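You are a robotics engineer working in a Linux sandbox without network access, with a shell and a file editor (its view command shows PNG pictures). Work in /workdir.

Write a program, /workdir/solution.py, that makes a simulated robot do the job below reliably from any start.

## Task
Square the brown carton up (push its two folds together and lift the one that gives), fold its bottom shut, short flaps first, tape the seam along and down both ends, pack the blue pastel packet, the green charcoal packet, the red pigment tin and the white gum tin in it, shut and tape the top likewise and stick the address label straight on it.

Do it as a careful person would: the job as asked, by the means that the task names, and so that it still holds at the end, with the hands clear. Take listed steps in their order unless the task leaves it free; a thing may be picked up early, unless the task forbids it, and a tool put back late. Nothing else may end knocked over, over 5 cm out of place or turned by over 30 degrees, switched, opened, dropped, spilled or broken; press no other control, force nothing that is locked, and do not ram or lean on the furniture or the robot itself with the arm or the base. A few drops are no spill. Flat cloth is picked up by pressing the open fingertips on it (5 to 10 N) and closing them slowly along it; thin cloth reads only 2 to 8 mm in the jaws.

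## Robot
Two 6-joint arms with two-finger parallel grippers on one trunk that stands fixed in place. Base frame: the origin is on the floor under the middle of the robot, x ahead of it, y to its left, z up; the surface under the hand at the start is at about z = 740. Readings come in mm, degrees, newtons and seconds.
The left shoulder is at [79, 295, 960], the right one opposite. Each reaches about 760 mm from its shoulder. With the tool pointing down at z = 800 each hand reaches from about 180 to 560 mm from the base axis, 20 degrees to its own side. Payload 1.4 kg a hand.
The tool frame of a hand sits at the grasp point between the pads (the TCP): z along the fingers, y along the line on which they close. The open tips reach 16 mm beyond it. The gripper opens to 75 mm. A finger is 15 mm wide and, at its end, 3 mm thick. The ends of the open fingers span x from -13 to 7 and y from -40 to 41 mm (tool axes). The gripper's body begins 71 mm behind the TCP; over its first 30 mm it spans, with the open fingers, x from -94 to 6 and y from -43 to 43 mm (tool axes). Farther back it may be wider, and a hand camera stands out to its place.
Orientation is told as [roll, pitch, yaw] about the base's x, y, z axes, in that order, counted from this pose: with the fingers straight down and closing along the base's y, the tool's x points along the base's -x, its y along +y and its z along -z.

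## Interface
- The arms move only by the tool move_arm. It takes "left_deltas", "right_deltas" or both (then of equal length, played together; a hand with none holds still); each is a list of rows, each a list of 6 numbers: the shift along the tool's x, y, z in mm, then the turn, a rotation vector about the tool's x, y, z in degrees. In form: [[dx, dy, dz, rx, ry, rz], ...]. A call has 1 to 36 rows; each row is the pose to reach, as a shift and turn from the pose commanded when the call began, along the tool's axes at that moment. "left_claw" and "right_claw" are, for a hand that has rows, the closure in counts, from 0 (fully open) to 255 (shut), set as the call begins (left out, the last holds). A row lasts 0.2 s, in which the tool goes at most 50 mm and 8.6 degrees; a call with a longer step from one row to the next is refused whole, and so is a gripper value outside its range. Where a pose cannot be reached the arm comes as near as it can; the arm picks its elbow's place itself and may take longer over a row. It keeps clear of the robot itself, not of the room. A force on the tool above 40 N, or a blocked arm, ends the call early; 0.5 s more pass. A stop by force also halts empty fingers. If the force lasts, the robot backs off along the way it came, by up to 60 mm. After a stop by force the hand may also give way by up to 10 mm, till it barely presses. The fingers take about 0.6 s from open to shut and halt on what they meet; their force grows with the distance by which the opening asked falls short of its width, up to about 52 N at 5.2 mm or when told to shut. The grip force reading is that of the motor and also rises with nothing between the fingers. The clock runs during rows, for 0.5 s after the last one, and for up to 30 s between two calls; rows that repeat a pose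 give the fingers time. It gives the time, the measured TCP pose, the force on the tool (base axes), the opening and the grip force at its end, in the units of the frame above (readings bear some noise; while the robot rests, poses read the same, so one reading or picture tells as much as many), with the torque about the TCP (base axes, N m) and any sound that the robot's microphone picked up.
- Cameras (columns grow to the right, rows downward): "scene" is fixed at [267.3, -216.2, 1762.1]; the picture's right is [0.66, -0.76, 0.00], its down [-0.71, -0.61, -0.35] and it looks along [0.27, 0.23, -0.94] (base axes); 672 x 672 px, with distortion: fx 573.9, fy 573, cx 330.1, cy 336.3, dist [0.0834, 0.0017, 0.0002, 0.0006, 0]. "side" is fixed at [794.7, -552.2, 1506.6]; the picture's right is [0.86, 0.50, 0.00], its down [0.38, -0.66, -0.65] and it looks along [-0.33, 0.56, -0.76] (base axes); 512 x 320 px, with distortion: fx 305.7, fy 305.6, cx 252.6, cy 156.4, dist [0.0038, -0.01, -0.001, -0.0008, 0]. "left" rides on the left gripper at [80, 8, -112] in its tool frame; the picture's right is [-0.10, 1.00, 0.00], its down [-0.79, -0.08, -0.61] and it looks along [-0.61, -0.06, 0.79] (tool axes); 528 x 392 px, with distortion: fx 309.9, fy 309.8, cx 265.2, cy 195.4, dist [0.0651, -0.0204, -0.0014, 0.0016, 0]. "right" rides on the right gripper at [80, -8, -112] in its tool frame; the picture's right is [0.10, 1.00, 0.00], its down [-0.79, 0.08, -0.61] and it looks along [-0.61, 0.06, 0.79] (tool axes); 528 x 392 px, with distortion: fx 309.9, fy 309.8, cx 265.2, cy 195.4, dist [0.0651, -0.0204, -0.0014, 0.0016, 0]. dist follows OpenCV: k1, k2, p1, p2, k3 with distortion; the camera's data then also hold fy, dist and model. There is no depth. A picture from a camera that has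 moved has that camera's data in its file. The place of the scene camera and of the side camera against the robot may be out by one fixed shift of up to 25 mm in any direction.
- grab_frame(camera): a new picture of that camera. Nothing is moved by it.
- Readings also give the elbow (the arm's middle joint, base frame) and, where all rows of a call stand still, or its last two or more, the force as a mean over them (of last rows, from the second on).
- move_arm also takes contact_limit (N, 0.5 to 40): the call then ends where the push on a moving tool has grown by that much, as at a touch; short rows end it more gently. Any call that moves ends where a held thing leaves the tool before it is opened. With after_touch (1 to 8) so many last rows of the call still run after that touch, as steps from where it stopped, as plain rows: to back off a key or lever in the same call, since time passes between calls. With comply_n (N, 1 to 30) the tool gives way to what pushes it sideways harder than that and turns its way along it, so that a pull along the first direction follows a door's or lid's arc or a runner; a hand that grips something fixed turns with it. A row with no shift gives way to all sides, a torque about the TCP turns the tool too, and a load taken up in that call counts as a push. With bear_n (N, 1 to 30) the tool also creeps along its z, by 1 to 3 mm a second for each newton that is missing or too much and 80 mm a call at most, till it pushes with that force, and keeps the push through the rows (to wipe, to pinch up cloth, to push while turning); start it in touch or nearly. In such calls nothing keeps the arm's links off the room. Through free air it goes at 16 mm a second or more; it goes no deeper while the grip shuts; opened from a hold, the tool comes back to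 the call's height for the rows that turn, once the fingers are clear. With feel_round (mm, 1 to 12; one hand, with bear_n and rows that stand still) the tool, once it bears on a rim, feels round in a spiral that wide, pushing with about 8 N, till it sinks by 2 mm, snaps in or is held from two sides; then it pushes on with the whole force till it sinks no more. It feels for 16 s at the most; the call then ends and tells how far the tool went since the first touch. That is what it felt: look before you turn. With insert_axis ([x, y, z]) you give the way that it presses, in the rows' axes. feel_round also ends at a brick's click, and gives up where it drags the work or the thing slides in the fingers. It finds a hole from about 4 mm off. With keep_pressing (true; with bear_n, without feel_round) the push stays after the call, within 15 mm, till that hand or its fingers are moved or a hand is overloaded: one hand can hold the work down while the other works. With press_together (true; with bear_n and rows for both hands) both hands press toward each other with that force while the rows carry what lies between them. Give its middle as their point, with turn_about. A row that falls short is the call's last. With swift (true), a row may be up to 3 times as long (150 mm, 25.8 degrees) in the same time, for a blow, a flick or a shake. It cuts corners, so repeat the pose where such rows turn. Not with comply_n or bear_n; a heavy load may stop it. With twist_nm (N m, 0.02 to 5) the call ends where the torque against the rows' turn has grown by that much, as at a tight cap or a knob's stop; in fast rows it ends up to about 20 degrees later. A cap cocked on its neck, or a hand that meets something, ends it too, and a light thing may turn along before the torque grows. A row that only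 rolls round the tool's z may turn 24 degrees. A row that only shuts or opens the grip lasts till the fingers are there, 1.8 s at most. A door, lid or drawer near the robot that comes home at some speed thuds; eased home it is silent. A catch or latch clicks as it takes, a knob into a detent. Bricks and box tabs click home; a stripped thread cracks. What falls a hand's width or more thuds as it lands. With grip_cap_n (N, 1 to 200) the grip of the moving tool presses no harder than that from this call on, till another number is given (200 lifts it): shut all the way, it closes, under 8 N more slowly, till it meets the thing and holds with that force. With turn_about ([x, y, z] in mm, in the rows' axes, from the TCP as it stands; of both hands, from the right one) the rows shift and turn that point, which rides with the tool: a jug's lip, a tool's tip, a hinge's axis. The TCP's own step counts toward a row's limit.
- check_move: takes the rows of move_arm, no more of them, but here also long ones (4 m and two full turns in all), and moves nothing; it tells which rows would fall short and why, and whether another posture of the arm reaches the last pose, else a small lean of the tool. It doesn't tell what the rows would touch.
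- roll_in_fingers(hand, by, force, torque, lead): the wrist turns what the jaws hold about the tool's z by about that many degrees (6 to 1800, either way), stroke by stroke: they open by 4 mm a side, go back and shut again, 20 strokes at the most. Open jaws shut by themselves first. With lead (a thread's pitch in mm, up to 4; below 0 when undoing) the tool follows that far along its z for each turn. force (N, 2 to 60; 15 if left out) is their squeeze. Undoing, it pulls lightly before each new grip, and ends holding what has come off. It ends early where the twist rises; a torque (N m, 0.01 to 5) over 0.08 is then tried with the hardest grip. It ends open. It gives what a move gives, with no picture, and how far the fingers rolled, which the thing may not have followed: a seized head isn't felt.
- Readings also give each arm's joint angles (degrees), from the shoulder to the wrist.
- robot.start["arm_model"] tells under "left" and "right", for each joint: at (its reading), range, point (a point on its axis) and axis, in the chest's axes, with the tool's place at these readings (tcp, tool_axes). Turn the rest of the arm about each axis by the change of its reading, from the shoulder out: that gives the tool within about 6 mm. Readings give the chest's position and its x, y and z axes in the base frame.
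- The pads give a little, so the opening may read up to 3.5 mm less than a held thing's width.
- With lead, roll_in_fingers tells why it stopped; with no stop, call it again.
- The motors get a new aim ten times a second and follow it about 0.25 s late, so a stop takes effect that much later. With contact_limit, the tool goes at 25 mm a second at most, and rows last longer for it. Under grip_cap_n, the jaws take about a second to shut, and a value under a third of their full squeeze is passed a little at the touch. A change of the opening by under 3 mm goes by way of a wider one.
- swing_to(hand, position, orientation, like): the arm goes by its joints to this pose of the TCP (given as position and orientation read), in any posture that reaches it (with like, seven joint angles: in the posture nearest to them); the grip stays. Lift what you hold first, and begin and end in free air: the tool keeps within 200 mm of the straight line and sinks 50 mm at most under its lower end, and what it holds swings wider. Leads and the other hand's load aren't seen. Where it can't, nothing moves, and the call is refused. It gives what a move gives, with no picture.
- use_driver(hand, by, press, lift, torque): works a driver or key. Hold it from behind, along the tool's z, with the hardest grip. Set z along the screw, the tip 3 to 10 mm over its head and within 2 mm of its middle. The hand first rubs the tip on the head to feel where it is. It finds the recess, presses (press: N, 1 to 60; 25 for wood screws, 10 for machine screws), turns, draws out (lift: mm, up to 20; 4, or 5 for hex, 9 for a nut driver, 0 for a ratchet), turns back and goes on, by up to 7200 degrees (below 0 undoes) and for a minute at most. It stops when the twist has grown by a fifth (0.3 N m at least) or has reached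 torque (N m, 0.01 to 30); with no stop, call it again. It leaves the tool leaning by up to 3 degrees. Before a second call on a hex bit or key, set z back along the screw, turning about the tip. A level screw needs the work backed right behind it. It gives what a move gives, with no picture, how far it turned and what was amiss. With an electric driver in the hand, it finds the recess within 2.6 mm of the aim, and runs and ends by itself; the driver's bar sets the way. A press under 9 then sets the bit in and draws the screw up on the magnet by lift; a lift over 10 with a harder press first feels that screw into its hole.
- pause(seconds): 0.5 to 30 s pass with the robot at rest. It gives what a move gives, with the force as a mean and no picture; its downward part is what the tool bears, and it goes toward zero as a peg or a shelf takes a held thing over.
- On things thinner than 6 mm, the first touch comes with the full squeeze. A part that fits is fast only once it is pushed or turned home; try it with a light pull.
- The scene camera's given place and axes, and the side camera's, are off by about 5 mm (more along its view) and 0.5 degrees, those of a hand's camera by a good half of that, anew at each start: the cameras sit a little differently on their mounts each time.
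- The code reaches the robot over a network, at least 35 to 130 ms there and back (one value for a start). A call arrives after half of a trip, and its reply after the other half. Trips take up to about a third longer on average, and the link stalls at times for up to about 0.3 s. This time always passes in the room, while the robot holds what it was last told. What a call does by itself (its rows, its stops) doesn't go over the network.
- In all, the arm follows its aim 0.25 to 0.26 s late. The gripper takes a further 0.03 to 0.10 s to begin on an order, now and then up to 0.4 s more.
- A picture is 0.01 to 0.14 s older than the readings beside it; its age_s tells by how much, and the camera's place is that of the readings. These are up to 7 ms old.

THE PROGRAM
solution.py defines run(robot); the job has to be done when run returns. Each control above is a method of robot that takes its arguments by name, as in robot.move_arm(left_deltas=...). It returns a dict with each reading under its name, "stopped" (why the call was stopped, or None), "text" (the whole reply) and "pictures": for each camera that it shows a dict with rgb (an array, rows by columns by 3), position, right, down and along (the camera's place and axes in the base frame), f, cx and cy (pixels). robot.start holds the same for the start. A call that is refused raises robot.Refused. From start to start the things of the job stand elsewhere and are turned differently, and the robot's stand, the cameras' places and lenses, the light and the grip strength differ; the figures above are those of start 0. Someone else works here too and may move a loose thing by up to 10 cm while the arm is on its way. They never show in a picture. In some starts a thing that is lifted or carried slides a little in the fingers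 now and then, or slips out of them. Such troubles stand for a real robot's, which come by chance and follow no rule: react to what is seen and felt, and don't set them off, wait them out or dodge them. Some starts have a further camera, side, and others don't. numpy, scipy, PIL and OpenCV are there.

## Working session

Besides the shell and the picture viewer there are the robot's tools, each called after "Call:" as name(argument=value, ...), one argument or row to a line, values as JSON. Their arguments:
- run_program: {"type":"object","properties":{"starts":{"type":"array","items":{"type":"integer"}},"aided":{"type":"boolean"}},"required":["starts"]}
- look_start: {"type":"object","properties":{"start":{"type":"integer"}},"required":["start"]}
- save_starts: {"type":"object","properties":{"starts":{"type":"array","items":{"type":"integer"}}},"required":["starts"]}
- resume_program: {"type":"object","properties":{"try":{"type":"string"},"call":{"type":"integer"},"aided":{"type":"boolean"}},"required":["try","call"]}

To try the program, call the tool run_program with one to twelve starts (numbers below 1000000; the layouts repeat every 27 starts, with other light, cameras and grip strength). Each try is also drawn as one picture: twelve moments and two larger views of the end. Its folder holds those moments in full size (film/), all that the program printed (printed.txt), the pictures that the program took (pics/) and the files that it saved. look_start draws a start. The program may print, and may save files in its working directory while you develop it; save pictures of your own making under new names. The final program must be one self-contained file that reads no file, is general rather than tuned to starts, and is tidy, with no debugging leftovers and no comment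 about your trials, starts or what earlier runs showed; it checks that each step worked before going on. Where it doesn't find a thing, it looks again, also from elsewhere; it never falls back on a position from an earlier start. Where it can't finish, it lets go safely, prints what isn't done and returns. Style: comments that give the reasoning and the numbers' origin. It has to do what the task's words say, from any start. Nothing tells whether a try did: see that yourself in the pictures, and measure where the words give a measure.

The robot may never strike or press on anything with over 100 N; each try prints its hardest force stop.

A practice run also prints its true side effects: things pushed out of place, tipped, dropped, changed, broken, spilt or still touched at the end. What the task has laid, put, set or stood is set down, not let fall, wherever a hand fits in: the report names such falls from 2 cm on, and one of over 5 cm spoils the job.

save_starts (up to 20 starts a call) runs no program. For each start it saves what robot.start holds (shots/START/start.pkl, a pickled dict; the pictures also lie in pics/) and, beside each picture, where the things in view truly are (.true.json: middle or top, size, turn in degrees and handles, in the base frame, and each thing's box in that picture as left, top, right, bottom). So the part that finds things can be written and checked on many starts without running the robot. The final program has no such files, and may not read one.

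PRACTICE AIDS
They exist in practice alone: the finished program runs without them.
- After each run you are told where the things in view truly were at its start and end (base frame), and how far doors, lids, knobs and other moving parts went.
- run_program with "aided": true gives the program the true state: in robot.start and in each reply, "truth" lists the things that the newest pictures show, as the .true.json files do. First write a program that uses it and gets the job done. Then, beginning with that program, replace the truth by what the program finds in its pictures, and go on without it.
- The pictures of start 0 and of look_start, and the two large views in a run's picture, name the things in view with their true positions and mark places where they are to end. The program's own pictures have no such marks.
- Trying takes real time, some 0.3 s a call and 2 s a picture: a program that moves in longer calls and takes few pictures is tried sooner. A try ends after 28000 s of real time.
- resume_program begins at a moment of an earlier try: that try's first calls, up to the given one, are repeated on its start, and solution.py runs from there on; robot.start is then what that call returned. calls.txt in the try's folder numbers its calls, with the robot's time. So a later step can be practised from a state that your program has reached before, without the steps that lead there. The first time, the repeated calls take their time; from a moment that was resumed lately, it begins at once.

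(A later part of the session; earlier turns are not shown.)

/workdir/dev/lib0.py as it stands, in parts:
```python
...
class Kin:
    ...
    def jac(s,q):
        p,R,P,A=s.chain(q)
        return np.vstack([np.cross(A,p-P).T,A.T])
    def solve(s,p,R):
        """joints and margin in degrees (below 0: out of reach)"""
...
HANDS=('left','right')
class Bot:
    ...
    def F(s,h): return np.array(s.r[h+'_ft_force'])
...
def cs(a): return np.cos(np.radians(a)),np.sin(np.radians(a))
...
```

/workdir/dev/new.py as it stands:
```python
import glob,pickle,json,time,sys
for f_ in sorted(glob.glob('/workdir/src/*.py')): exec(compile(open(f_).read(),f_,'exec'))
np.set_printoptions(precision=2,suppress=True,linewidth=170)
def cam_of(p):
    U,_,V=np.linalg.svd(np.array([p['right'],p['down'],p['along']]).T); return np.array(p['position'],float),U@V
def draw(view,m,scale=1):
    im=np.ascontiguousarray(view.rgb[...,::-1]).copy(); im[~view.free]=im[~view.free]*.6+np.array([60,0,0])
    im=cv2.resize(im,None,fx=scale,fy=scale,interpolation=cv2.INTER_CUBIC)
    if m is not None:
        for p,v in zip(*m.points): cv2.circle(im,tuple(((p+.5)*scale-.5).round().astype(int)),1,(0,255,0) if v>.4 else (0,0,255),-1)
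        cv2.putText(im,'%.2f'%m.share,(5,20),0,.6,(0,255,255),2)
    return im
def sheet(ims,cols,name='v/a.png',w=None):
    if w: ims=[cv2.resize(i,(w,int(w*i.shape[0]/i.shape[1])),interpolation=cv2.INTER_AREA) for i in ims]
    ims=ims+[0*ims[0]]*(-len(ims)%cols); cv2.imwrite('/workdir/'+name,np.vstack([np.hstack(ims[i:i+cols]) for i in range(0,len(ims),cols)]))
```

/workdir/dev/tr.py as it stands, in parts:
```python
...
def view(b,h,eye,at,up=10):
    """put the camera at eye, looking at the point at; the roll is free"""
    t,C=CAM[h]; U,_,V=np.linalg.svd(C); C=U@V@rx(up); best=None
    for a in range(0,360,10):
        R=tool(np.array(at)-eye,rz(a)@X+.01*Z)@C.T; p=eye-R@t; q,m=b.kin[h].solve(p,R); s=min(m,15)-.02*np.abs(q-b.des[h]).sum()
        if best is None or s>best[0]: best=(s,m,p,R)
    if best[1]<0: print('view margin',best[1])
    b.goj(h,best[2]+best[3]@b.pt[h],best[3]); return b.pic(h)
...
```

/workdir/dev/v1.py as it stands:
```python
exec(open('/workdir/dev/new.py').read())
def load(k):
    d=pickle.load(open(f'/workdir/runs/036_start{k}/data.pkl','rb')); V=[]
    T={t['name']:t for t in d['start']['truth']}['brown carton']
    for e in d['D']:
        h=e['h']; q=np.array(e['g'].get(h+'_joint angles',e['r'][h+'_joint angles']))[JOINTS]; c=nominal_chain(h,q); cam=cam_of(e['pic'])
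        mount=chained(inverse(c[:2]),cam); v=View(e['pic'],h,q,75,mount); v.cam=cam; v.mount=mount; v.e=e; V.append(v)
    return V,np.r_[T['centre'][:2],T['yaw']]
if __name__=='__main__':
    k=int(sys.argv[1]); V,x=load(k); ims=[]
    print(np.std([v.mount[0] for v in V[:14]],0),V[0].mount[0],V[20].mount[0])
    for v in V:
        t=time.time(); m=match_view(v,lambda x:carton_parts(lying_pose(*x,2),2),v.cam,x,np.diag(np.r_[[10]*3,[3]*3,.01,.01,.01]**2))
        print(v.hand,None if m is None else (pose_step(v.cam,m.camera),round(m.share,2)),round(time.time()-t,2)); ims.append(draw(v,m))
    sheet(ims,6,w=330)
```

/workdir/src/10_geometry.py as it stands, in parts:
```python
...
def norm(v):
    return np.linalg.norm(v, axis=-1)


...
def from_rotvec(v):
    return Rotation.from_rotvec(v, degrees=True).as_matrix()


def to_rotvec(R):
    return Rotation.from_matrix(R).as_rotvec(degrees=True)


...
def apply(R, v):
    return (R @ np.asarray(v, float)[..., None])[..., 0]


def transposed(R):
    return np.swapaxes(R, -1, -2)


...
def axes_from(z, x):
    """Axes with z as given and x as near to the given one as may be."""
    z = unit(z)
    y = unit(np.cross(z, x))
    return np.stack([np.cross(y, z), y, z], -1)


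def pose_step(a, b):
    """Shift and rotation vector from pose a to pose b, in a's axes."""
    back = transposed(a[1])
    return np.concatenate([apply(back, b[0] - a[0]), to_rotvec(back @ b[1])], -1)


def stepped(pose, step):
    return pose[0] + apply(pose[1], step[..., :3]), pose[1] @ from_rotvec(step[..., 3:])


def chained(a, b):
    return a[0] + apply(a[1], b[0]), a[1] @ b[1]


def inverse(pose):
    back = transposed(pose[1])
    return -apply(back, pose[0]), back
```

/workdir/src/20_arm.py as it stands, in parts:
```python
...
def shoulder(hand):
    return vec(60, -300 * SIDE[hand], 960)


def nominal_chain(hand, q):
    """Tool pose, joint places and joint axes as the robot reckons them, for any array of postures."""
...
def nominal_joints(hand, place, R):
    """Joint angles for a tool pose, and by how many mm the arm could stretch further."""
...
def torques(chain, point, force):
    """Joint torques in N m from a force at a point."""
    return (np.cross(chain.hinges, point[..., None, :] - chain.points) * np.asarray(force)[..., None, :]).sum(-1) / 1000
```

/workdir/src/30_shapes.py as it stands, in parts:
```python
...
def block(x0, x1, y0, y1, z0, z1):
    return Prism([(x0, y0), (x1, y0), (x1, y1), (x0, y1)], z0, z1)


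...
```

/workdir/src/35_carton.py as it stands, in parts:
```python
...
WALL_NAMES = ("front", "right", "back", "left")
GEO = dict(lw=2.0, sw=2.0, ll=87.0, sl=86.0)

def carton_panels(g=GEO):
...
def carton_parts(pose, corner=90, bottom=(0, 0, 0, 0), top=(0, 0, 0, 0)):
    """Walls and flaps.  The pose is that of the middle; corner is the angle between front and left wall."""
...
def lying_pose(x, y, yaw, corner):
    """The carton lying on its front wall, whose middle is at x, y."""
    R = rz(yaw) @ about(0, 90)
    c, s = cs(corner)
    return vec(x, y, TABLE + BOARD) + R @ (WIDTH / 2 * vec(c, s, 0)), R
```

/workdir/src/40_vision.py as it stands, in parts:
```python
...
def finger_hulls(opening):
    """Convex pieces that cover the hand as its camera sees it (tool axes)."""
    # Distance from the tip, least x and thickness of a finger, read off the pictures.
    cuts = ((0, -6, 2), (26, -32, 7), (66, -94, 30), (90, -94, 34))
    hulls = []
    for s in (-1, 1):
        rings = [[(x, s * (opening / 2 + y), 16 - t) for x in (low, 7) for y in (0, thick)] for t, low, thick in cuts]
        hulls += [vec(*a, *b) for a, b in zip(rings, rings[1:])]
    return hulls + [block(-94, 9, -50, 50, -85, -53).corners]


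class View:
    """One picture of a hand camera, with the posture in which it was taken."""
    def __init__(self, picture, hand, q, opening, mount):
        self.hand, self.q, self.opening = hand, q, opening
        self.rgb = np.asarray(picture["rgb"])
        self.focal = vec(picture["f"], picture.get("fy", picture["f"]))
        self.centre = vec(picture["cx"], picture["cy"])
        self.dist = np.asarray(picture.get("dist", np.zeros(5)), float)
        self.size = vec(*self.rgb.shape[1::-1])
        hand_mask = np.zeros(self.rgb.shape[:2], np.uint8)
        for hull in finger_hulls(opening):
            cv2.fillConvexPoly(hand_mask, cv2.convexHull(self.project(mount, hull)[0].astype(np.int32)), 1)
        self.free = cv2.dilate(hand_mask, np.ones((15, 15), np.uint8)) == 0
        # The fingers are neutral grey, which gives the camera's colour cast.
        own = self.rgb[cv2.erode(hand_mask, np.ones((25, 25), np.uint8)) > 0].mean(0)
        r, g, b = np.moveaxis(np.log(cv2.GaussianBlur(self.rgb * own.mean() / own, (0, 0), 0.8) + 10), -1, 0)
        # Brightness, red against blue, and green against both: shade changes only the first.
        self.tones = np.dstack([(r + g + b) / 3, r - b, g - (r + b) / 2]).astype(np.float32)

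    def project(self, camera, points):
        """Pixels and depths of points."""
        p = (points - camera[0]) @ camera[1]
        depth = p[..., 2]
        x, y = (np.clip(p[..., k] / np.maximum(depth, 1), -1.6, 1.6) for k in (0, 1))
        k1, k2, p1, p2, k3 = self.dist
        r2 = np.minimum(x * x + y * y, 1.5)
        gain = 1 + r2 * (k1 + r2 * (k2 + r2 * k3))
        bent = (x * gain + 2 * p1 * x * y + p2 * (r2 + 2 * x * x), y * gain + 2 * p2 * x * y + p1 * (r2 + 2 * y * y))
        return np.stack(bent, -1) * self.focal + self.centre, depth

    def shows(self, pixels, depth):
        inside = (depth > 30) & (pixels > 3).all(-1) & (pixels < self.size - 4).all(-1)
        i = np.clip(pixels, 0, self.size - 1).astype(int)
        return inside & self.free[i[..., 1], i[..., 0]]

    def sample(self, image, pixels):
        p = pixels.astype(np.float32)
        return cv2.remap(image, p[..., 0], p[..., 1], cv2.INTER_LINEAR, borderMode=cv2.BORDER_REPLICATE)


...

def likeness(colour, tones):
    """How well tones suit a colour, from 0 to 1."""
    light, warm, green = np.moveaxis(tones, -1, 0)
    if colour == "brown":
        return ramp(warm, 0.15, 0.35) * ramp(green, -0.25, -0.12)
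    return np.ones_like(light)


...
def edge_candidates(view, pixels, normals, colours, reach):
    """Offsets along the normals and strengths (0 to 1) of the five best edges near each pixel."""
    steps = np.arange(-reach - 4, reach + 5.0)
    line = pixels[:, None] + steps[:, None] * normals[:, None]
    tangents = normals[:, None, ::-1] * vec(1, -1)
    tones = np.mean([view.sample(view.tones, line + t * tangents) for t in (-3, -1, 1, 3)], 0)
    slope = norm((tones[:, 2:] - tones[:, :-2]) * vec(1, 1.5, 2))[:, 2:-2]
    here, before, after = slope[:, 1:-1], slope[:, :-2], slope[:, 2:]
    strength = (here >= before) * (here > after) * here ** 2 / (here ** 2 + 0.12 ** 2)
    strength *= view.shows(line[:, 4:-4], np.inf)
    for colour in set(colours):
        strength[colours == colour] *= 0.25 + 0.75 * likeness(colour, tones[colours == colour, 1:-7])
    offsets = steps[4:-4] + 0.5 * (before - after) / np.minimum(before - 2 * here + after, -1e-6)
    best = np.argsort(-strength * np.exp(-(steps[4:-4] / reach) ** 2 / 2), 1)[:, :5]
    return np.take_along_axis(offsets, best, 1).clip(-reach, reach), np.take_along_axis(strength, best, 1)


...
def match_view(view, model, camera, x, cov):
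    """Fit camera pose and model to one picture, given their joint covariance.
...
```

View /workdir/v/a.png

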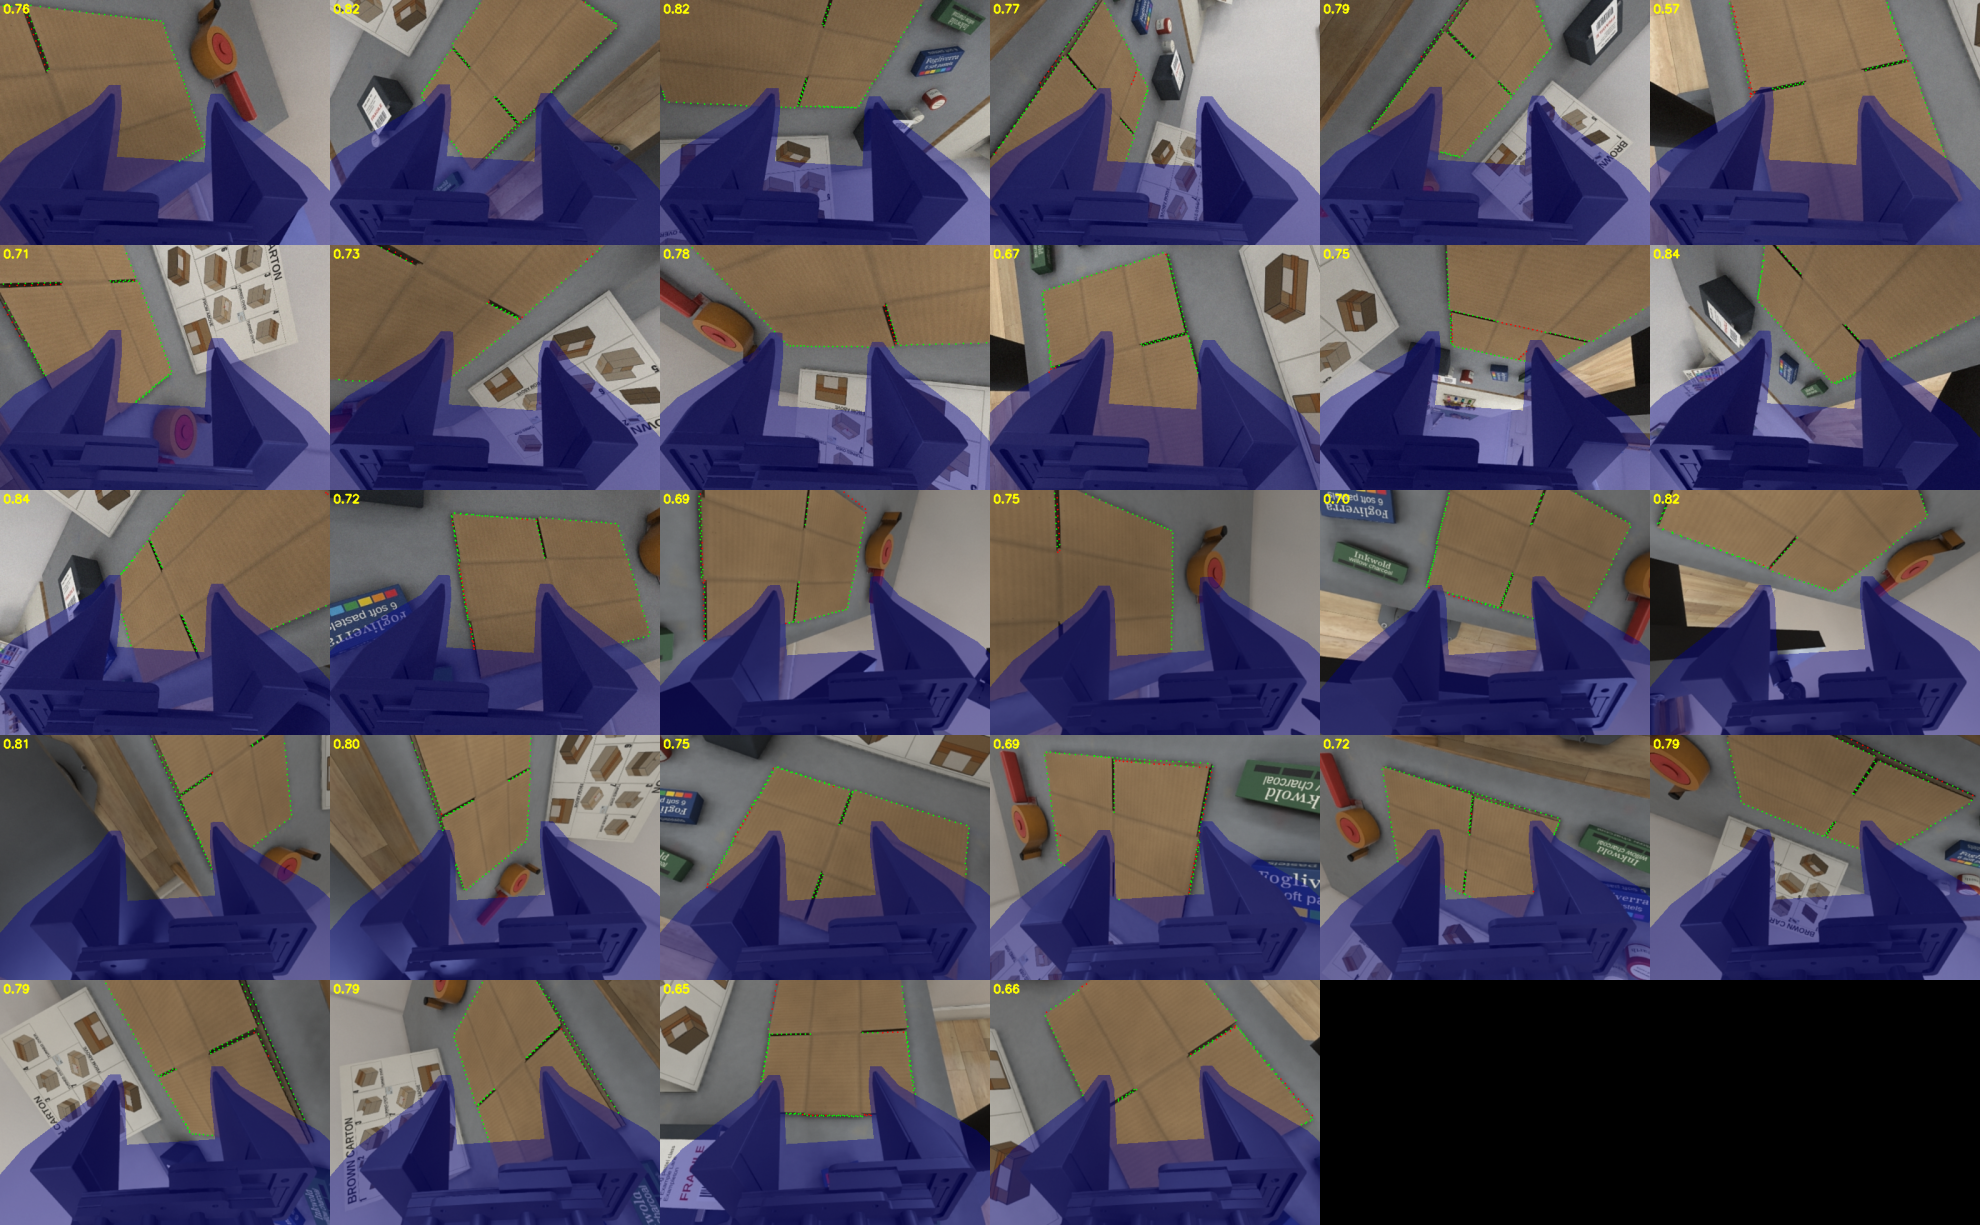

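```bash
cd /workdir && python3 - <<'EOF'
s=open('src/40_vision.py').read()
s=s.replace("((0, -6, 2), (26, -32, 7), (66, -94, 30), (90, -94, 34))","((0, -6, 2), (26, -32, 7), (64, -75, 25), (90, -94, 27))").replace("block(-94, 9, -50, 50, -85, -53)","block(-94, 6, -50, 50, -85, -61)").replace("np.ones((15, 15), np.uint8)) == 0","np.ones((11, 11), np.uint8)) == 0")
open('src/40_vision.py','w').write(s)
EOF
cat > dev/v2.py <<'EOF'
exec(open('/workdir/dev/v1.py').read().split("if __name__")[0])
from scipy.optimize import least_squares
def ori(o): return Rotation.from_euler('xyz',o,degrees=True).as_matrix()@DOWN
A=[]
for k in (6,13,9):
    V,x=load(k)
    for v in V:
        r=v.e['r']; h=v.hand; pose=(np.array(r[h+'_position']),ori(r[h+'_orientation'])); q=np.array(r[h+'_joint angles'])[JOINTS]
        q2=nominal_joints(h,*pose)[0]; c=nominal_chain(h,q)
        A.append(np.r_[q2-q,pose_step(c[:2],pose),chained(inverse(pose),v.cam)[0]-[80,-8*SIDE[h],-112],v.q-q])
A=np.array(A); print(A.mean(0)); print(A.std(0)); print(V[0].e['g'].keys())
# geometry
keys=list(GEO); H=np.zeros((4,4)); g=np.zeros(4)
def model_for(x0):
    def model(y):
        global PANELS
        PANELS=carton_panels(dict(zip(keys,y))); return carton_parts(lying_pose(*x0,2),2)
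    return model
import itertools
for name,vals in dict(lw=(1,1.5,2,2.5,3),sw=(1,2,2.5,3,4,5),ll=(85,86,87,88),sl=(84,85,86,87,88)).items():
    out=[]
    for val in vals:
        PANELS=carton_panels({**GEO,name:val}); S=[]
        for k in (6,9):
            V,x=load(k)
            for v in V:
                m=match_view(v,lambda x:carton_parts(lying_pose(*x,2),2),v.cam,x,np.diag(np.r_[[10]*3,[3]*3,.01,.01,.01]**2)); S.append(m.share)
        out.append(np.mean(S))
    GEO[name]=vals[int(np.argmax(out))]; print(name,vals,np.round(np.array(out)*100,1))
EOF
python3 dev/v2.py
```

```text
[-0.01  0.   -0.01 -0.    0.    0.01  0.01 -0.02 -0.   -0.    0.    0.   -0.05  0.03  0.76  0.    0.    0.    0.    0.    0.  ]
[0.04 0.06 0.08 0.08 0.05 0.05 0.23 0.25 0.22 0.05 0.05 0.05 0.53 0.69 0.51 0.   0.   0.   0.   0.   0.  ]
dict_keys(['stopped', 'text', 'taken', 'truth'])
lw (1, 1.5, 2, 2.5, 3) [74.5 74.9 75.6 76.3 77.5]
sw (1, 2, 2.5, 3, 4, 5) [74.7 77.5 78.3 78.8 77.3 73.9]
ll (85, 86, 87, 88) [79.6 80.2 78.8 76.2]
sl (84, 85, 86, 87, 88) [77.7 79.3 80.2 79.4 78.7]
```

```bash
cd /workdir && python3 - <<'EOF'
s=open('src/40_vision.py').read()
old=s[s.index("        r, g, b = np.moveaxis(np.log("):s.index("    def project(")]
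s=s.replace(old,"""        self.image = cv2.GaussianBlur((self.rgb * own.mean() / own).astype(np.float32), (0, 0), 0.8)

""")
s=s.replace('''def likeness(colour, tones):
    """How well tones suit a colour, from 0 to 1."""
    light, warm, green = np.moveaxis(tones, -1, 0)
''','''# Brightness, red against blue, and green against both.  Of the logarithms, shade changes only the first.
OPPONENT = vec([1 / 3, 1 / 3, 1 / 3], [1, 0, -1], [-0.5, 1, -0.5]).T


def likeness(colour, rgb):
    """How well pixels suit a colour, from 0 to 1."""
    light, warm, green = np.moveaxis(np.log(rgb + 10) @ OPPONENT, -1, 0)
''')
old=s[s.index("    tones = np.mean([view.sample"):s.index("    offsets = steps[4:-4]")]
s=s.replace(old,'''    rgb = np.mean([view.sample(view.image, line + t * tangents) for t in (-3, -1, 1, 3)], 0)
    slope = norm((rgb[:, 4:-2] - rgb[:, 2:-4]) @ OPPONENT * vec(1, 1.5, 2))
    here, before, after = slope[:, 1:-1], slope[:, :-2], slope[:, 2:]
    # A step of a tenth of the brightness counts as half an edge.
    faint = 0.1 * (rgb[:, 4:-4].mean(-1) + 15)
    strength = (here >= before) * (here > after) * here ** 2 / (here ** 2 + faint ** 2)
    strength *= view.shows(line[:, 4:-4], np.inf)
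    for colour in set(colours):
        strength[colours == colour] *= 0.25 + 0.75 * likeness(colour, rgb[colours == colour, 1:-7])
''')
open('src/40_vision.py','w').write(s)
s=open('dev/v1.py').read()
s=s.replace("q=np.array(e['g'].get(h+'_joint angles',e['r'][h+'_joint angles']))[JOINTS]; c=nominal_chain(h,q); cam=cam_of(e['pic'])\n        mount=chained(inverse(c[:2]),cam);","cam=cam_of(e['pic']); st=d['start']; mount=chained(inverse((np.array(st[h+'_position']),ori(st[h+'_orientation']))),cam_of(st['pictures'][h])); q=nominal_joints(h,*chained(cam,inverse(mount)))[0]\n       ")
s=s.replace("def load(k):","def ori(o): return Rotation.from_euler('xyz',o,degrees=True).as_matrix()@DOWN\ndef load(k):")
open('dev/v1.py','w').write(s)
s=open('dev/v2.py').read()
s=s.replace("dict(lw=(1,1.5,2,2.5,3),sw=(1,2,2.5,3,4,5),ll=(85,86,87,88),sl=(84,85,86,87,88))","dict(lw=(2,2.5,3,3.5,4,4.5),sw=(2,2.5,3,3.5,4,5),ll=(85,85.5,86,86.5,87),sl=(84,85,85.5,86,86.5,87))").replace("keys=list(GEO)","GEO.update(lw=3,sw=3,ll=86,sl=86);keys=list(GEO)")
open('dev/v2.py','w').write(s)
EOF
python3 dev/v2.py
```

```text
[-0.01  0.   -0.01 -0.    0.    0.01  0.01 -0.02 -0.   -0.    0.    0.   -0.05  0.03  0.76 -0.01  0.04 -0.07  0.02 -0.    0.02]
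[0.04 0.06 0.08 0.08 0.05 0.05 0.23 0.25 0.22 0.05 0.05 0.05 0.53 0.69 0.51 0.24 0.24 0.33 0.29 0.16 0.29]
dict_keys(['stopped', 'text', 'taken', 'truth'])
lw (2, 2.5, 3, 3.5, 4, 4.5) [78.1 79.5 80.6 81.3 81.8 80.8]
sw (2, 2.5, 3, 3.5, 4, 5) [79.6 80.7 81.8 81.4 80.7 76.9]
ll (85, 85.5, 86, 86.5, 87) [80.5 81.2 81.8 81.3 80.2]
sl (84, 85, 85.5, 86, 86.5, 87) [78.5 80.8 81.7 81.8 81.  80.3]
```

```bash
cd /workdir && sed -i 's/GEO = dict(lw=2.0, sw=2.0, ll=87.0, sl=86.0)/GEO = dict(lw=4.0, sw=3.0, ll=86.0, sl=86.0)/' src/35_carton.py && cat > dev/v3.py <<'EOF'
exec(open('/workdir/dev/v1.py').read().split("if __name__")[0])
from scipy.optimize import least_squares
import os
DATA={}
for k in (6,13,9,21):
    V,x=load(k)
    for v in V:
        m=match_view(v,lambda x:carton_parts(lying_pose(*x,2),2),v.cam,x,np.diag(np.r_[[10]*3,[3]*3,.01,.01,.01]**2))
        if m is not None and m.share>.6: DATA.setdefault((k,v.hand),[]).append(dict(q=v.q,mount=v.mount,cam=m.camera,H=m.H[:6,:6],g=m.g[:6],dir=v.e['dir'],qr=np.array(v.e['r'][v.hand+'_joint angles'])[JOINTS],cmd=v.e['cmd']))
for k,D in DATA.items(): print(k,len(D),np.mean([d['q']-d['qr'] for d in D],0),np.std([d['q']-d['qr'] for d in D],0),D[0]['mount'][0])
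pickle.dump(DATA,open('dev/caldata.pkl','wb'))
EOF
python3 dev/v3.py; cat > dev/v4.py <<'EOF'
exec(open('/workdir/dev/new.py').read())
from scipy.optimize import least_squares
DATA=pickle.load(open('dev/caldata.pkl','rb'))
def gravity(c):
    P=c.points; hand=c.place+c.axes@vec(-35,0,-100)
    t=torques(c,hand,-Z*7)
    t=t+torques(c,(P[...,3,:]+P[...,4,:])/2,-Z*4.6)*[1,1,1,1,0,0]+torques(c,(P[...,2,:]+P[...,3,:])/2,-Z*8.5)*[1,1,1,0,0,0]+torques(c,(P[...,1,:]+P[...,2,:])/2,-Z*12)*[1,1,0,0,0,0]
    return t
GROUPS=dict(off=[3]*6,base=[5]*3+[1]*3,mount=[3]*3+[.4]*3,sag=[.01,.3,.3,1,1,1],gain=[.02]*6,ecc=[1]*12,back=[.5]*6,geo=([2]*3+[.5]*3)*4)
def predict(h,D,P):
    q=np.array([d['q'] for d in D]); c=nominal_chain(h,q); tau=gravity(c); qq=q.copy()
    if 'off' in P: qq=qq+P['off']
    if 'sag' in P: qq=qq+P['sag']*tau
    if 'gain' in P: qq=qq+P['gain']*(q-[30,20,100,50,90,0])
    if 'ecc' in P: qq=qq+P['ecc'][:6]*cs(q)[0]+P['ecc'][6:]*cs(q)[1]
    if 'back' in P: qq=qq+P['back']*np.tanh(tau/.05)
    if 'dirb' in P: qq=qq+P['dirb']*np.array([d['dir'] for d in D])
    c=nominal_chain(h,qq); p,R=c[:2]
    if 'geo' in P:
        for j,G in zip((4,3,2,1),P['geo'].reshape(4,6)):
            a=c.hinges[:,j]; link=c.points[:,j]-c.points[:,j-1]; F=axes_from(a,link); Q=F@from_rotvec(G[3:])@transposed(F)
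            p=c.points[:,j]+apply(Q,p-c.points[:,j])+F@G[:3]; R=Q@R
    if 'base' in P: Q=from_rotvec(P['base'][3:]); p=shoulder(h)+P['base'][:3]+apply(Q,p-shoulder(h)); R=Q@R
    cam=chained((p,R),D[0]['mount'])
    if 'mount' in P: cam=stepped(cam,P['mount'])
    return cam
GROUPS['dirb']=[.5]*6
def fit(key,names,jit=(1,.2),idx=None):
    D=DATA[key]; h=key[1]; sig=np.concatenate([GROUPS[n] for n in names]); cut=np.cumsum([len(GROUPS[n]) for n in names])[:-1]
    Q=np.diag([jit[0]]*3+[jit[1]]*3)**2; C=np.array([np.linalg.inv(d['H']+1e-4*np.eye(6))+Q for d in D]); W=np.linalg.inv(np.linalg.cholesky(C))
    obs=(np.array([d['cam'][0] for d in D]),np.array([d['cam'][1] for d in D])); hat=np.array([np.linalg.solve(d['H']+1e-4*np.eye(6),d['g']) for d in D])
    res=lambda z:pose_step(obs,predict(h,D,dict(zip(names,np.split(z*sig,cut)))))-hat
    r=least_squares(lambda z:np.r_[apply(W,res(z)).ravel(),z],0*sig)
    ev=2*r.cost+np.linalg.slogdet(r.jac.T@r.jac)[1]+np.linalg.slogdet(C)[1].sum()
    return ev,dict(zip(names,np.split(r.x*sig,cut))),res(r.x)
if __name__=='__main__':
  for names in ('off','off base','off base mount','off base mount sag','off base mount sag gain','off base mount sag ecc','off base mount sag back','off base mount sag dirb','off base mount sag geo','off mount sag ecc','off mount sag geo','off mount sag back ecc'):
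    print(names.ljust(32),[int(sum(fit(k,names.split(),j)[0] for k in DATA)) for j in((.3,.06),(.6,.12),(1,.2),(2,.4))])
EOF
python3 dev/v4.py
```

```text
(6, 'right') 14 [ 0.06 -0.12  0.1   0.27  0.01  0.18] [0.39 0.32 0.38 0.25 0.22 0.43] [  81.31   -7.27 -111.16]
(6, 'left') 14 [-0.08 -0.08 -0.    0.15 -0.07 -0.08] [0.08 0.16 0.3  0.37 0.18 0.18] [  79.61    8.14 -111.09]
(13, 'right') 14 [-0.06  0.13 -0.17 -0.02 -0.01  0.02] [0.3  0.18 0.18 0.18 0.16 0.34] [  78.84   -7.24 -111.19]
(13, 'left') 14 [ 0.02  0.01 -0.04 -0.05  0.    0.04] [0.03 0.1  0.17 0.08 0.09 0.06] [  80.01    7.39 -111.21]
(9, 'right') 14 [-0.05  0.22 -0.24 -0.16  0.   -0.07] [0.28 0.24 0.42 0.3  0.15 0.36] [  78.63   -8.33 -111.28]
(9, 'left') 14 [ 0.05  0.09 -0.08 -0.06  0.06  0.05] [0.06 0.15 0.3  0.26 0.12 0.09] [  80.28    7.19 -111.21]
(21, 'right') 11 [-0.26  0.06  0.03 -0.18 -0.11 -0.17] [0.35 0.39 0.36 0.26 0.22 0.31] [  79.38   -8.89 -111.37]
off                              [15705, 6082, 3027, 1479]
off base                         [5457, 2032, 1142, 914]
off base mount                   [1843, 948, 735, 844]
off base mount sag               [1334, 775, 683, 857]
off base mount sag gain          [1261, 817, 761, 938]
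off base mount sag ecc           [1236, 843, 791, 955]
off base mount sag back          [1180, 740, 691, 879]
off base mount sag dirb          [1016, 744, 737, 936]
off base mount sag geo           [1130, 774, 738, 914]
off mount sag ecc                [3548, 2126, 1540, 1235]
off mount sag geo                [2251, 1409, 1109, 1054]
off mount sag back ecc           [3435, 2104, 1548, 1254]
```

```bash
cd /workdir && cat > dev/v5.py <<'EOF'
exec(open('/workdir/dev/v1.py').read().split("if __name__")[0])
for k in (6,13,9):
    V,x=load(k)
    for h in HANDS:
        P=[];R=[];C=[];M=[]
        for v in V:
            if v.hand==h:
                r=v.e['r']; P.append(r[h+'_position']); R.append(ori(r[h+'_orientation'])); C.append(v.cam[0]); M.append(R[-1].T@v.cam[1])
        P,R,C,M=map(np.array,(P,R,C,M)); A=np.concatenate([R,np.tile(np.eye(3),(len(R),1,1))],2).reshape(-1,6); y=(C-P).ravel()
        s=np.linalg.lstsq(A,y,rcond=None)[0]; m=Rotation.from_matrix(M).mean().as_matrix()
        print(k,h,s,(y-A@s).std(),to_rotvec(m.T@M).std(0),to_rotvec(m))
        if k==6 and h=='right': print(np.c_[apply(transposed(R),C-P),to_rotvec(m.T@M)])
EOF
python3 dev/v5.py; cat runs/036_start6/pics/0[0-1][3-9]_right.json | head -c 900
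```

```text
6 left [  79.93    7.68 -111.28    0.16    0.41    0.03] 0.28555801091748806 [0.11 0.11 0.09] [-28.49 -31.33  91.69]
6 right [  80.07   -7.78 -111.54   -0.93    0.29   -0.04] 0.29406545231739345 [0.1  0.1  0.14] [-30.56 -27.73  81.16]
[[  79.72   -7.34 -112.84    0.05   -0.03    0.03]
 [  79.25   -7.2  -112.27   -0.11    0.02    0.12]
 [  81.45   -6.8  -111.5     0.06   -0.03    0.22]
 [  80.94   -8.04 -111.68   -0.      0.14    0.19]
 [  80.82   -8.04 -111.28   -0.08   -0.15    0.03]
 [  80.16   -8.78 -111.67    0.1    -0.09    0.05]
 [  79.83   -8.25 -111.93   -0.23    0.03    0.05]
 [  80.77   -8.87 -111.47   -0.13   -0.02   -0.26]
 [  80.87   -8.2  -111.67    0.1    -0.07   -0.26]
 [  79.94   -8.69 -111.63    0.11   -0.15    0.03]
 [  79.59   -7.41 -111.14    0.01    0.16   -0.08]
 [  79.46   -7.48 -111.6     0.02   -0.04   -0.1 ]
 [  79.29   -7.32 -112.65    0.12    0.02    0.02]
 [  79.53   -7.96 -112.46   -0.03    0.21   -0.06]]
13 left [  80.09    7.88 -111.56   -0.05   -0.52   -0.25] 0.21519484098288932 [0.1  0.1  0.07] [-28.45 -31.36  91.71]
13 right [  79.99   -7.7  -111.38    1.07    0.17   -0.09] 0.19267687117582571 [0.06 0.06 0.05] [-30.51 -27.74  81.11]
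9 left [  80.16    7.85 -111.7    -0.14   -0.65   -0.33] 0.28213875247323117 [0.08 0.12 0.07] [-28.47 -31.35  91.78]
9 right [  80.04   -7.73 -111.57    1.42   -0.2    -0.23] 0.15432557555072896 [0.09 0.11 0.09] [-30.57 -27.7   81.14]
{"position": [394.8, -33.6, 1030.0], "right": [-0.318, -0.7085, 0.63], "down": [-0.9478, 0.22, -0.2309], "along": [0.025, -0.6705, -0.7415], "f": 309.9, "cx": 265.2, "cy": 195.4, "fy": 309.8, "dist": [0.0651, -0.0204, -0.0014, 0.0016, 0], "model": "radial", "age_s": 0.038}{"position": [215.6, -225.4, 1143.3], "right": [-0.5914, -0.654, -0.4718], "down": [-0.7237, 0.6885, -0.0472], "along": [0.3556, 0.3136, -0.8805], "f": 309.9, "cx": 265.2, "cy": 195.4, "fy": 309.8, "dist": [0.0651, -0.0204, -0.0014, 0.0016, 0], "model": "radial", "age_s": 0.043}{"position": [183.5, -324.0, 1028.5], "right": [0.3957, 0.26, 0.8808], "down": [0.5599, -0.8285, -0.007], "along": [0.728, 0.4959, -0.4734], "f": 309.9, "cx": 265.2, "cy": 195.4, "fy": 309.8, "dist": [0.0651, -0.0204, -0.0014, 0.0016, 0], "model": "radial", "age_s": 0.039}{"position": [146.3, -144.7, 1085.1], "right": [0.5716, 0.6437, 0.5088], "d
```

```bash
cd /workdir && cat > dev/v6.py <<'EOF'
exec(open('/workdir/dev/v4.py').read().split("if __name__")[0])
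MOUNT={'left':(vec(80,7.8,-111.5),from_rotvec(vec(-28.47,-31.35,91.73))),'right':(vec(80,-7.8,-111.5),from_rotvec(vec(-30.55,-27.72,81.14)))}
for (k,h),D in DATA.items():
    for d in D:
        cam=chained(nominal_chain(h,d['q'])[:2],d['mount']); d['mount']=MOUNT[h]; d['qc']=nominal_joints(h,*chained(cam,inverse(MOUNT[h])))[0]
if __name__=='__main__':
  for var in ('qc','qr'):
    for D in DATA.values():
        for d in D: d['q']=d[var]
    print(var)
    for names in ('off base mount','off base mount sag','off base mount sag back','off base mount sag dirb','off base mount sag geo','off base mount sag back dirb'):
        print(names.ljust(32),[int(sum(fit(k,names.split(),j)[0] for k in DATA)) for j in((.3,.06),(.6,.12),(1,.2),(.5,.2))])
  for k in DATA:
    ev,P,r=fit(k,'off base mount sag back dirb'.split(),(.6,.12)); print(k,np.median(np.abs(r),0))
    for n,v in P.items(): print('   ',n,v)
EOF
python3 dev/v6.py
```

```text
qc
off base mount                   [1848, 951, 736, 912]
off base mount sag               [1337, 777, 684, 789]
off base mount sag back          [1166, 735, 689, 768]
off base mount sag dirb          [1019, 746, 738, 795]
off base mount sag geo           [1127, 773, 738, 773]
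off base mount sag back dirb     [855, 714, 749, 775]
qr
off base mount                   [1743, 901, 713, 864]
off base mount sag               [1321, 754, 671, 759]
off base mount sag back          [1189, 728, 682, 748]
off base mount sag dirb          [951, 717, 725, 764]
off base mount sag geo           [1128, 766, 733, 762]
off base mount sag back dirb     [810, 692, 739, 754]
(6, 'right') [1.73 0.95 0.57 0.14 0.27 0.16]
    off [-0.83 -0.47  0.34 -2.68 -2.68 -1.21]
    base [-7.36 -1.79 -4.97  0.24 -1.61 -0.09]
    mount [ 0.67 -0.1  -1.19 -0.07  0.04 -0.03]
    sag [0.   0.09 0.19 0.38 1.16 0.1 ]
    back [ 0.    0.19  0.01 -0.    0.08  0.29]
    dirb [-0.18  0.05  0.06  0.04  0.07  0.02]
(6, 'left') [1.6  0.96 0.59 0.08 0.19 0.07]
    off [ 0.23  1.28 -0.53 -3.49  0.89 -3.16]
    base [-16.04  -3.7   -2.45  -0.55  -1.46  -0.03]
    mount [ 1.04  1.03 -6.44 -0.38  0.16  0.14]
    sag [ 0.    0.01  0.09 -0.06  0.76  0.11]
    back [-0.    0.04 -0.01  0.04  0.16  0.14]
    dirb [-0.12 -0.01 -0.03  0.04  0.01  0.13]
(13, 'right') [1.94 1.88 0.98 0.16 0.32 0.1 ]
    off [ 0.22 -0.56  0.85  2.04  1.94 -0.85]
    base [ 7.92  2.18 -6.31  0.36 -0.74  0.02]
    mount [-0.    2.83 -5.36 -0.11 -0.09 -0.09]
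    sag [-0.    0.09 -0.2   0.71  0.5   0.03]
    back [0.   0.29 0.02 0.09 0.1  0.25]
    dirb [-0.07 -0.11 -0.03 -0.03 -0.03  0.09]
(13, 'left') [1.03 1.6  0.62 0.23 0.18 0.11]
    off [-0.21  0.15  0.21 -1.18 -1.13 -3.63]
    base [-0.93 -2.37  0.42 -0.16 -0.36  0.02]
    mount [ 2.17 -0.91 -1.25 -0.46  0.12  0.07]
    sag [ 0.    0.06  0.05 -0.06  0.41  0.12]
    back [-0.    0.    0.01  0.28  0.1   0.3 ]
    dirb [-0.18 -0.12 -0.07  0.04 -0.06 -0.03]
(9, 'right') [0.68 1.22 0.69 0.15 0.11 0.08]
    off [ 0.25  0.31 -0.23 -0.94  0.03  0.52]
    base [-0.8  -4.   -3.56  0.33 -1.08  0.03]
    mount [ 1.99  1.94  1.98 -0.42  0.   -0.09]
    sag [0.   0.09 0.16 0.12 0.59 0.06]
    back [ 0.    0.1  -0.01  0.09  0.03  0.24]
    dirb [-0.17 -0.07 -0.    0.01 -0.12 -0.03]
(9, 'left') [0.98 1.89 0.79 0.22 0.1  0.2 ]
    off [-0.04  0.64 -0.17  1.56  1.26 -1.7 ]
    base [ 7.09 -2.91  2.72  0.25 -0.25  0.  ]
    mount [-1.02  0.34 -0.12 -0.19  0.11  0.18]
    sag [ 0.    0.01  0.14  0.32 -0.25 -0.04]
    back [ 0.    0.02 -0.    0.05  0.17 -0.04]
    dirb [-0.11 -0.12 -0.   -0.02  0.07  0.01]
(21, 'right') [1.81 0.93 0.91 0.14 0.26 0.17]
    off [ 1.05  0.2   1.83  2.27  3.07 -0.62]
    base [12.72  0.92 -6.29  0.21 -0.95  0.12]
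    mount [ 1.   -0.36 -2.93 -0.19  0.01 -0.05]
    sag [-0.   -0.07 -0.3  -0.13 -0.86  0.05]
    back [0.   0.95 0.05 0.12 0.23 0.21]
    dirb [-0.17 -0.38 -0.03  0.06  0.12  0.06]
```

```bash
cd /workdir
cat > dev/v7.py <<'EOF'
exec(open('/workdir/dev/v4.py').read().split("if __name__")[0])
ALL={}
for k in (6,13,9):
    d=pickle.load(open(f'runs/036_start{k}/data.pkl','rb'))
    for h in HANDS:
        E=[e for e in d['D'] if e['h']==h]; q=np.array([e['r'][h+'_joint angles'] for e in E])[:,JOINTS]; cmd=np.array([e['cmd'] for e in E]); dr=np.array([e['dir'] for e in E])
        tau=gravity(nominal_chain(h,q)); ALL[k,h]=(cmd-q,dr,tau,q)
        out=[]
        for j in range(6):
            A=np.c_[dr[:,j],tau[:,j]] if j else dr[:,:1]; s=np.linalg.lstsq(A,(cmd-q)[:,j],rcond=None)[0]; out.append('%s %.2f'%(s,((cmd-q)[:,j]-A@s).std()))
        print(k,h,' | '.join(out))
e,dr,tau,q=[np.vstack([v[i] for v in ALL.values()]) for i in range(4)]
for j in range(6):
    for nm,A in(('d,t',np.c_[dr[:,j],tau[:,j]]),('d,t,d|t|',np.c_[dr[:,j],tau[:,j],dr[:,j]*abs(tau[:,j])]),('+1',np.c_[dr[:,j],tau[:,j],dr[:,j]*abs(tau[:,j]),1+0*tau[:,j]])):
        s=np.linalg.lstsq(A,e[:,j],rcond=None)[0]; print(j+1,nm,s,round((e[:,j]-A@s).std(),2),end=' ; ')
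    print(tau[:,j].min().round(2),tau[:,j].max().round(2))
EOF
python3 dev/v7.py
```

```text
6 left [0.27] 0.13 | [ 1.32 -0.01] 0.23 | [ 0.97 -0.03] 0.16 | [ 0.78 -0.72] 0.41 | [ 0.98 -1.01] 0.24 | [ 1.08 -2.5 ] 0.09
6 right [0.5] 0.22 | [0.88 0.03] 0.43 | [ 0.89 -0.05] 0.24 | [ 0.77 -0.11] 0.30 | [ 1.09 -0.98] 0.20 | [0.95 1.14] 0.21
13 left [0.31] 0.09 | [ 1.34 -0.01] 0.43 | [0.99 0.  ] 0.57 | [ 0.91 -0.09] 0.39 | [ 1.13 -0.27] 0.26 | [ 0.89 -1.25] 0.23
13 right [0.27] 0.26 | [0.69 0.06] 0.46 | [ 1.13 -0.06] 0.29 | [ 0.94 -0.06] 0.29 | [ 0.98 -1.46] 0.12 | [ 0.87 -2.53] 0.28
9 left [0.38] 0.16 | [ 1.7  -0.02] 0.22 | [ 1.14 -0.07] 0.45 | [1.01 0.03] 0.35 | [ 0.88 -1.22] 0.15 | [0.76 0.86] 0.19
9 right [0.26] 0.14 | [0.9  0.02] 0.53 | [ 1.33 -0.1 ] 0.31 | [ 0.92 -0.24] 0.28 | [ 0.99 -1.06] 0.20 | [ 0.78 -1.46] 0.21
1 d,t [0.33 0.  ] 0.2 ; 1 d,t,d|t| [0.33 0.   0.  ] 0.2 ; 1 +1 [ 0.33  0.    0.   -0.01] 0.2 ; 0.0 0.0
2 d,t [ 1.18 -0.  ] 0.52 ; 2 d,t,d|t| [ 0.16 -0.03  0.18] 0.23 ; 2 +1 [ 0.16 -0.04  0.18  0.01] 0.23 ; -1.26 10.59
3 d,t [ 1.06 -0.05] 0.4 ; 3 d,t,d|t| [ 0.56 -0.05  0.13] 0.4 ; 3 +1 [ 0.54  0.01  0.13 -0.24] 0.4 ; 2.61 4.66
4 d,t [ 0.89 -0.18] 0.37 ; 4 d,t,d|t| [ 0.77 -0.07  0.38] 0.36 ; 4 +1 [ 0.77 -0.04  0.37 -0.02] 0.36 ; -0.72 0.9
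5 d,t [ 1.03 -0.9 ] 0.24 ; 5 d,t,d|t| [ 0.85 -0.63  1.04] 0.21 ; 5 +1 [ 0.84 -0.64  1.04  0.01] 0.21 ; -0.42 0.44
6 d,t [ 0.88 -0.25] 0.24 ; 6 d,t,d|t| [ 0.83 -0.33  1.87] 0.24 ; 6 +1 [ 0.88 -0.3   1.09 -0.06] 0.24 ; -0.05 0.06
```

```bash
cd /workdir
cat > dev/v8.py <<'EOF'
exec(open('/workdir/dev/new.py').read())
def ortho(p,z=740,x=(150,1000),y=(-750,550),s=3.3):
    xs=np.arange(x[1],x[0],-s); ys=np.arange(y[1],y[0],-s); G=np.stack([*np.meshgrid(xs,ys,indexing='ij'),np.full((len(xs),len(ys)),z)],-1)
    v=View.__new__(View); v.focal=vec(p['f'],p.get('fy',p['f'])); v.centre=vec(p['cx'],p['cy']); v.dist=np.array(p.get('dist',np.zeros(5)))
    px,d=v.project(cam_of(p),G); im=cv2.remap(np.ascontiguousarray(p['rgb'][...,::-1]),px[...,0].astype('f4'),px[...,1].astype('f4'),1)
    for gx in range(200,1000,100): cv2.line(im,(0,int((x[1]-gx)/s)),(12 if gx!=700 else 500,int((x[1]-gx)/s)),(0,255,255),1)
    for gy in range(-700,600,100): cv2.line(im,(int((y[1]-gy)/s),0),(int((y[1]-gy)/s),8 if gy else 20),(0,255,255),1)
    return im
if __name__=='__main__':
    ims=[]
    for k in range(27):
        for kk in (k,k+27):
            try: s=pickle.load(open(f'shots/{kk}/start.pkl','rb'))
            except: continue
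            p=s['pictures'].get('side')
            if p is not None: im=ortho(p); cv2.putText(im,str(k),(20,250),0,.7,(0,255,0),2); ims.append(im); break
    sheet(ims,5)
EOF
python3 dev/v8.py
```

```text
(no output)
```

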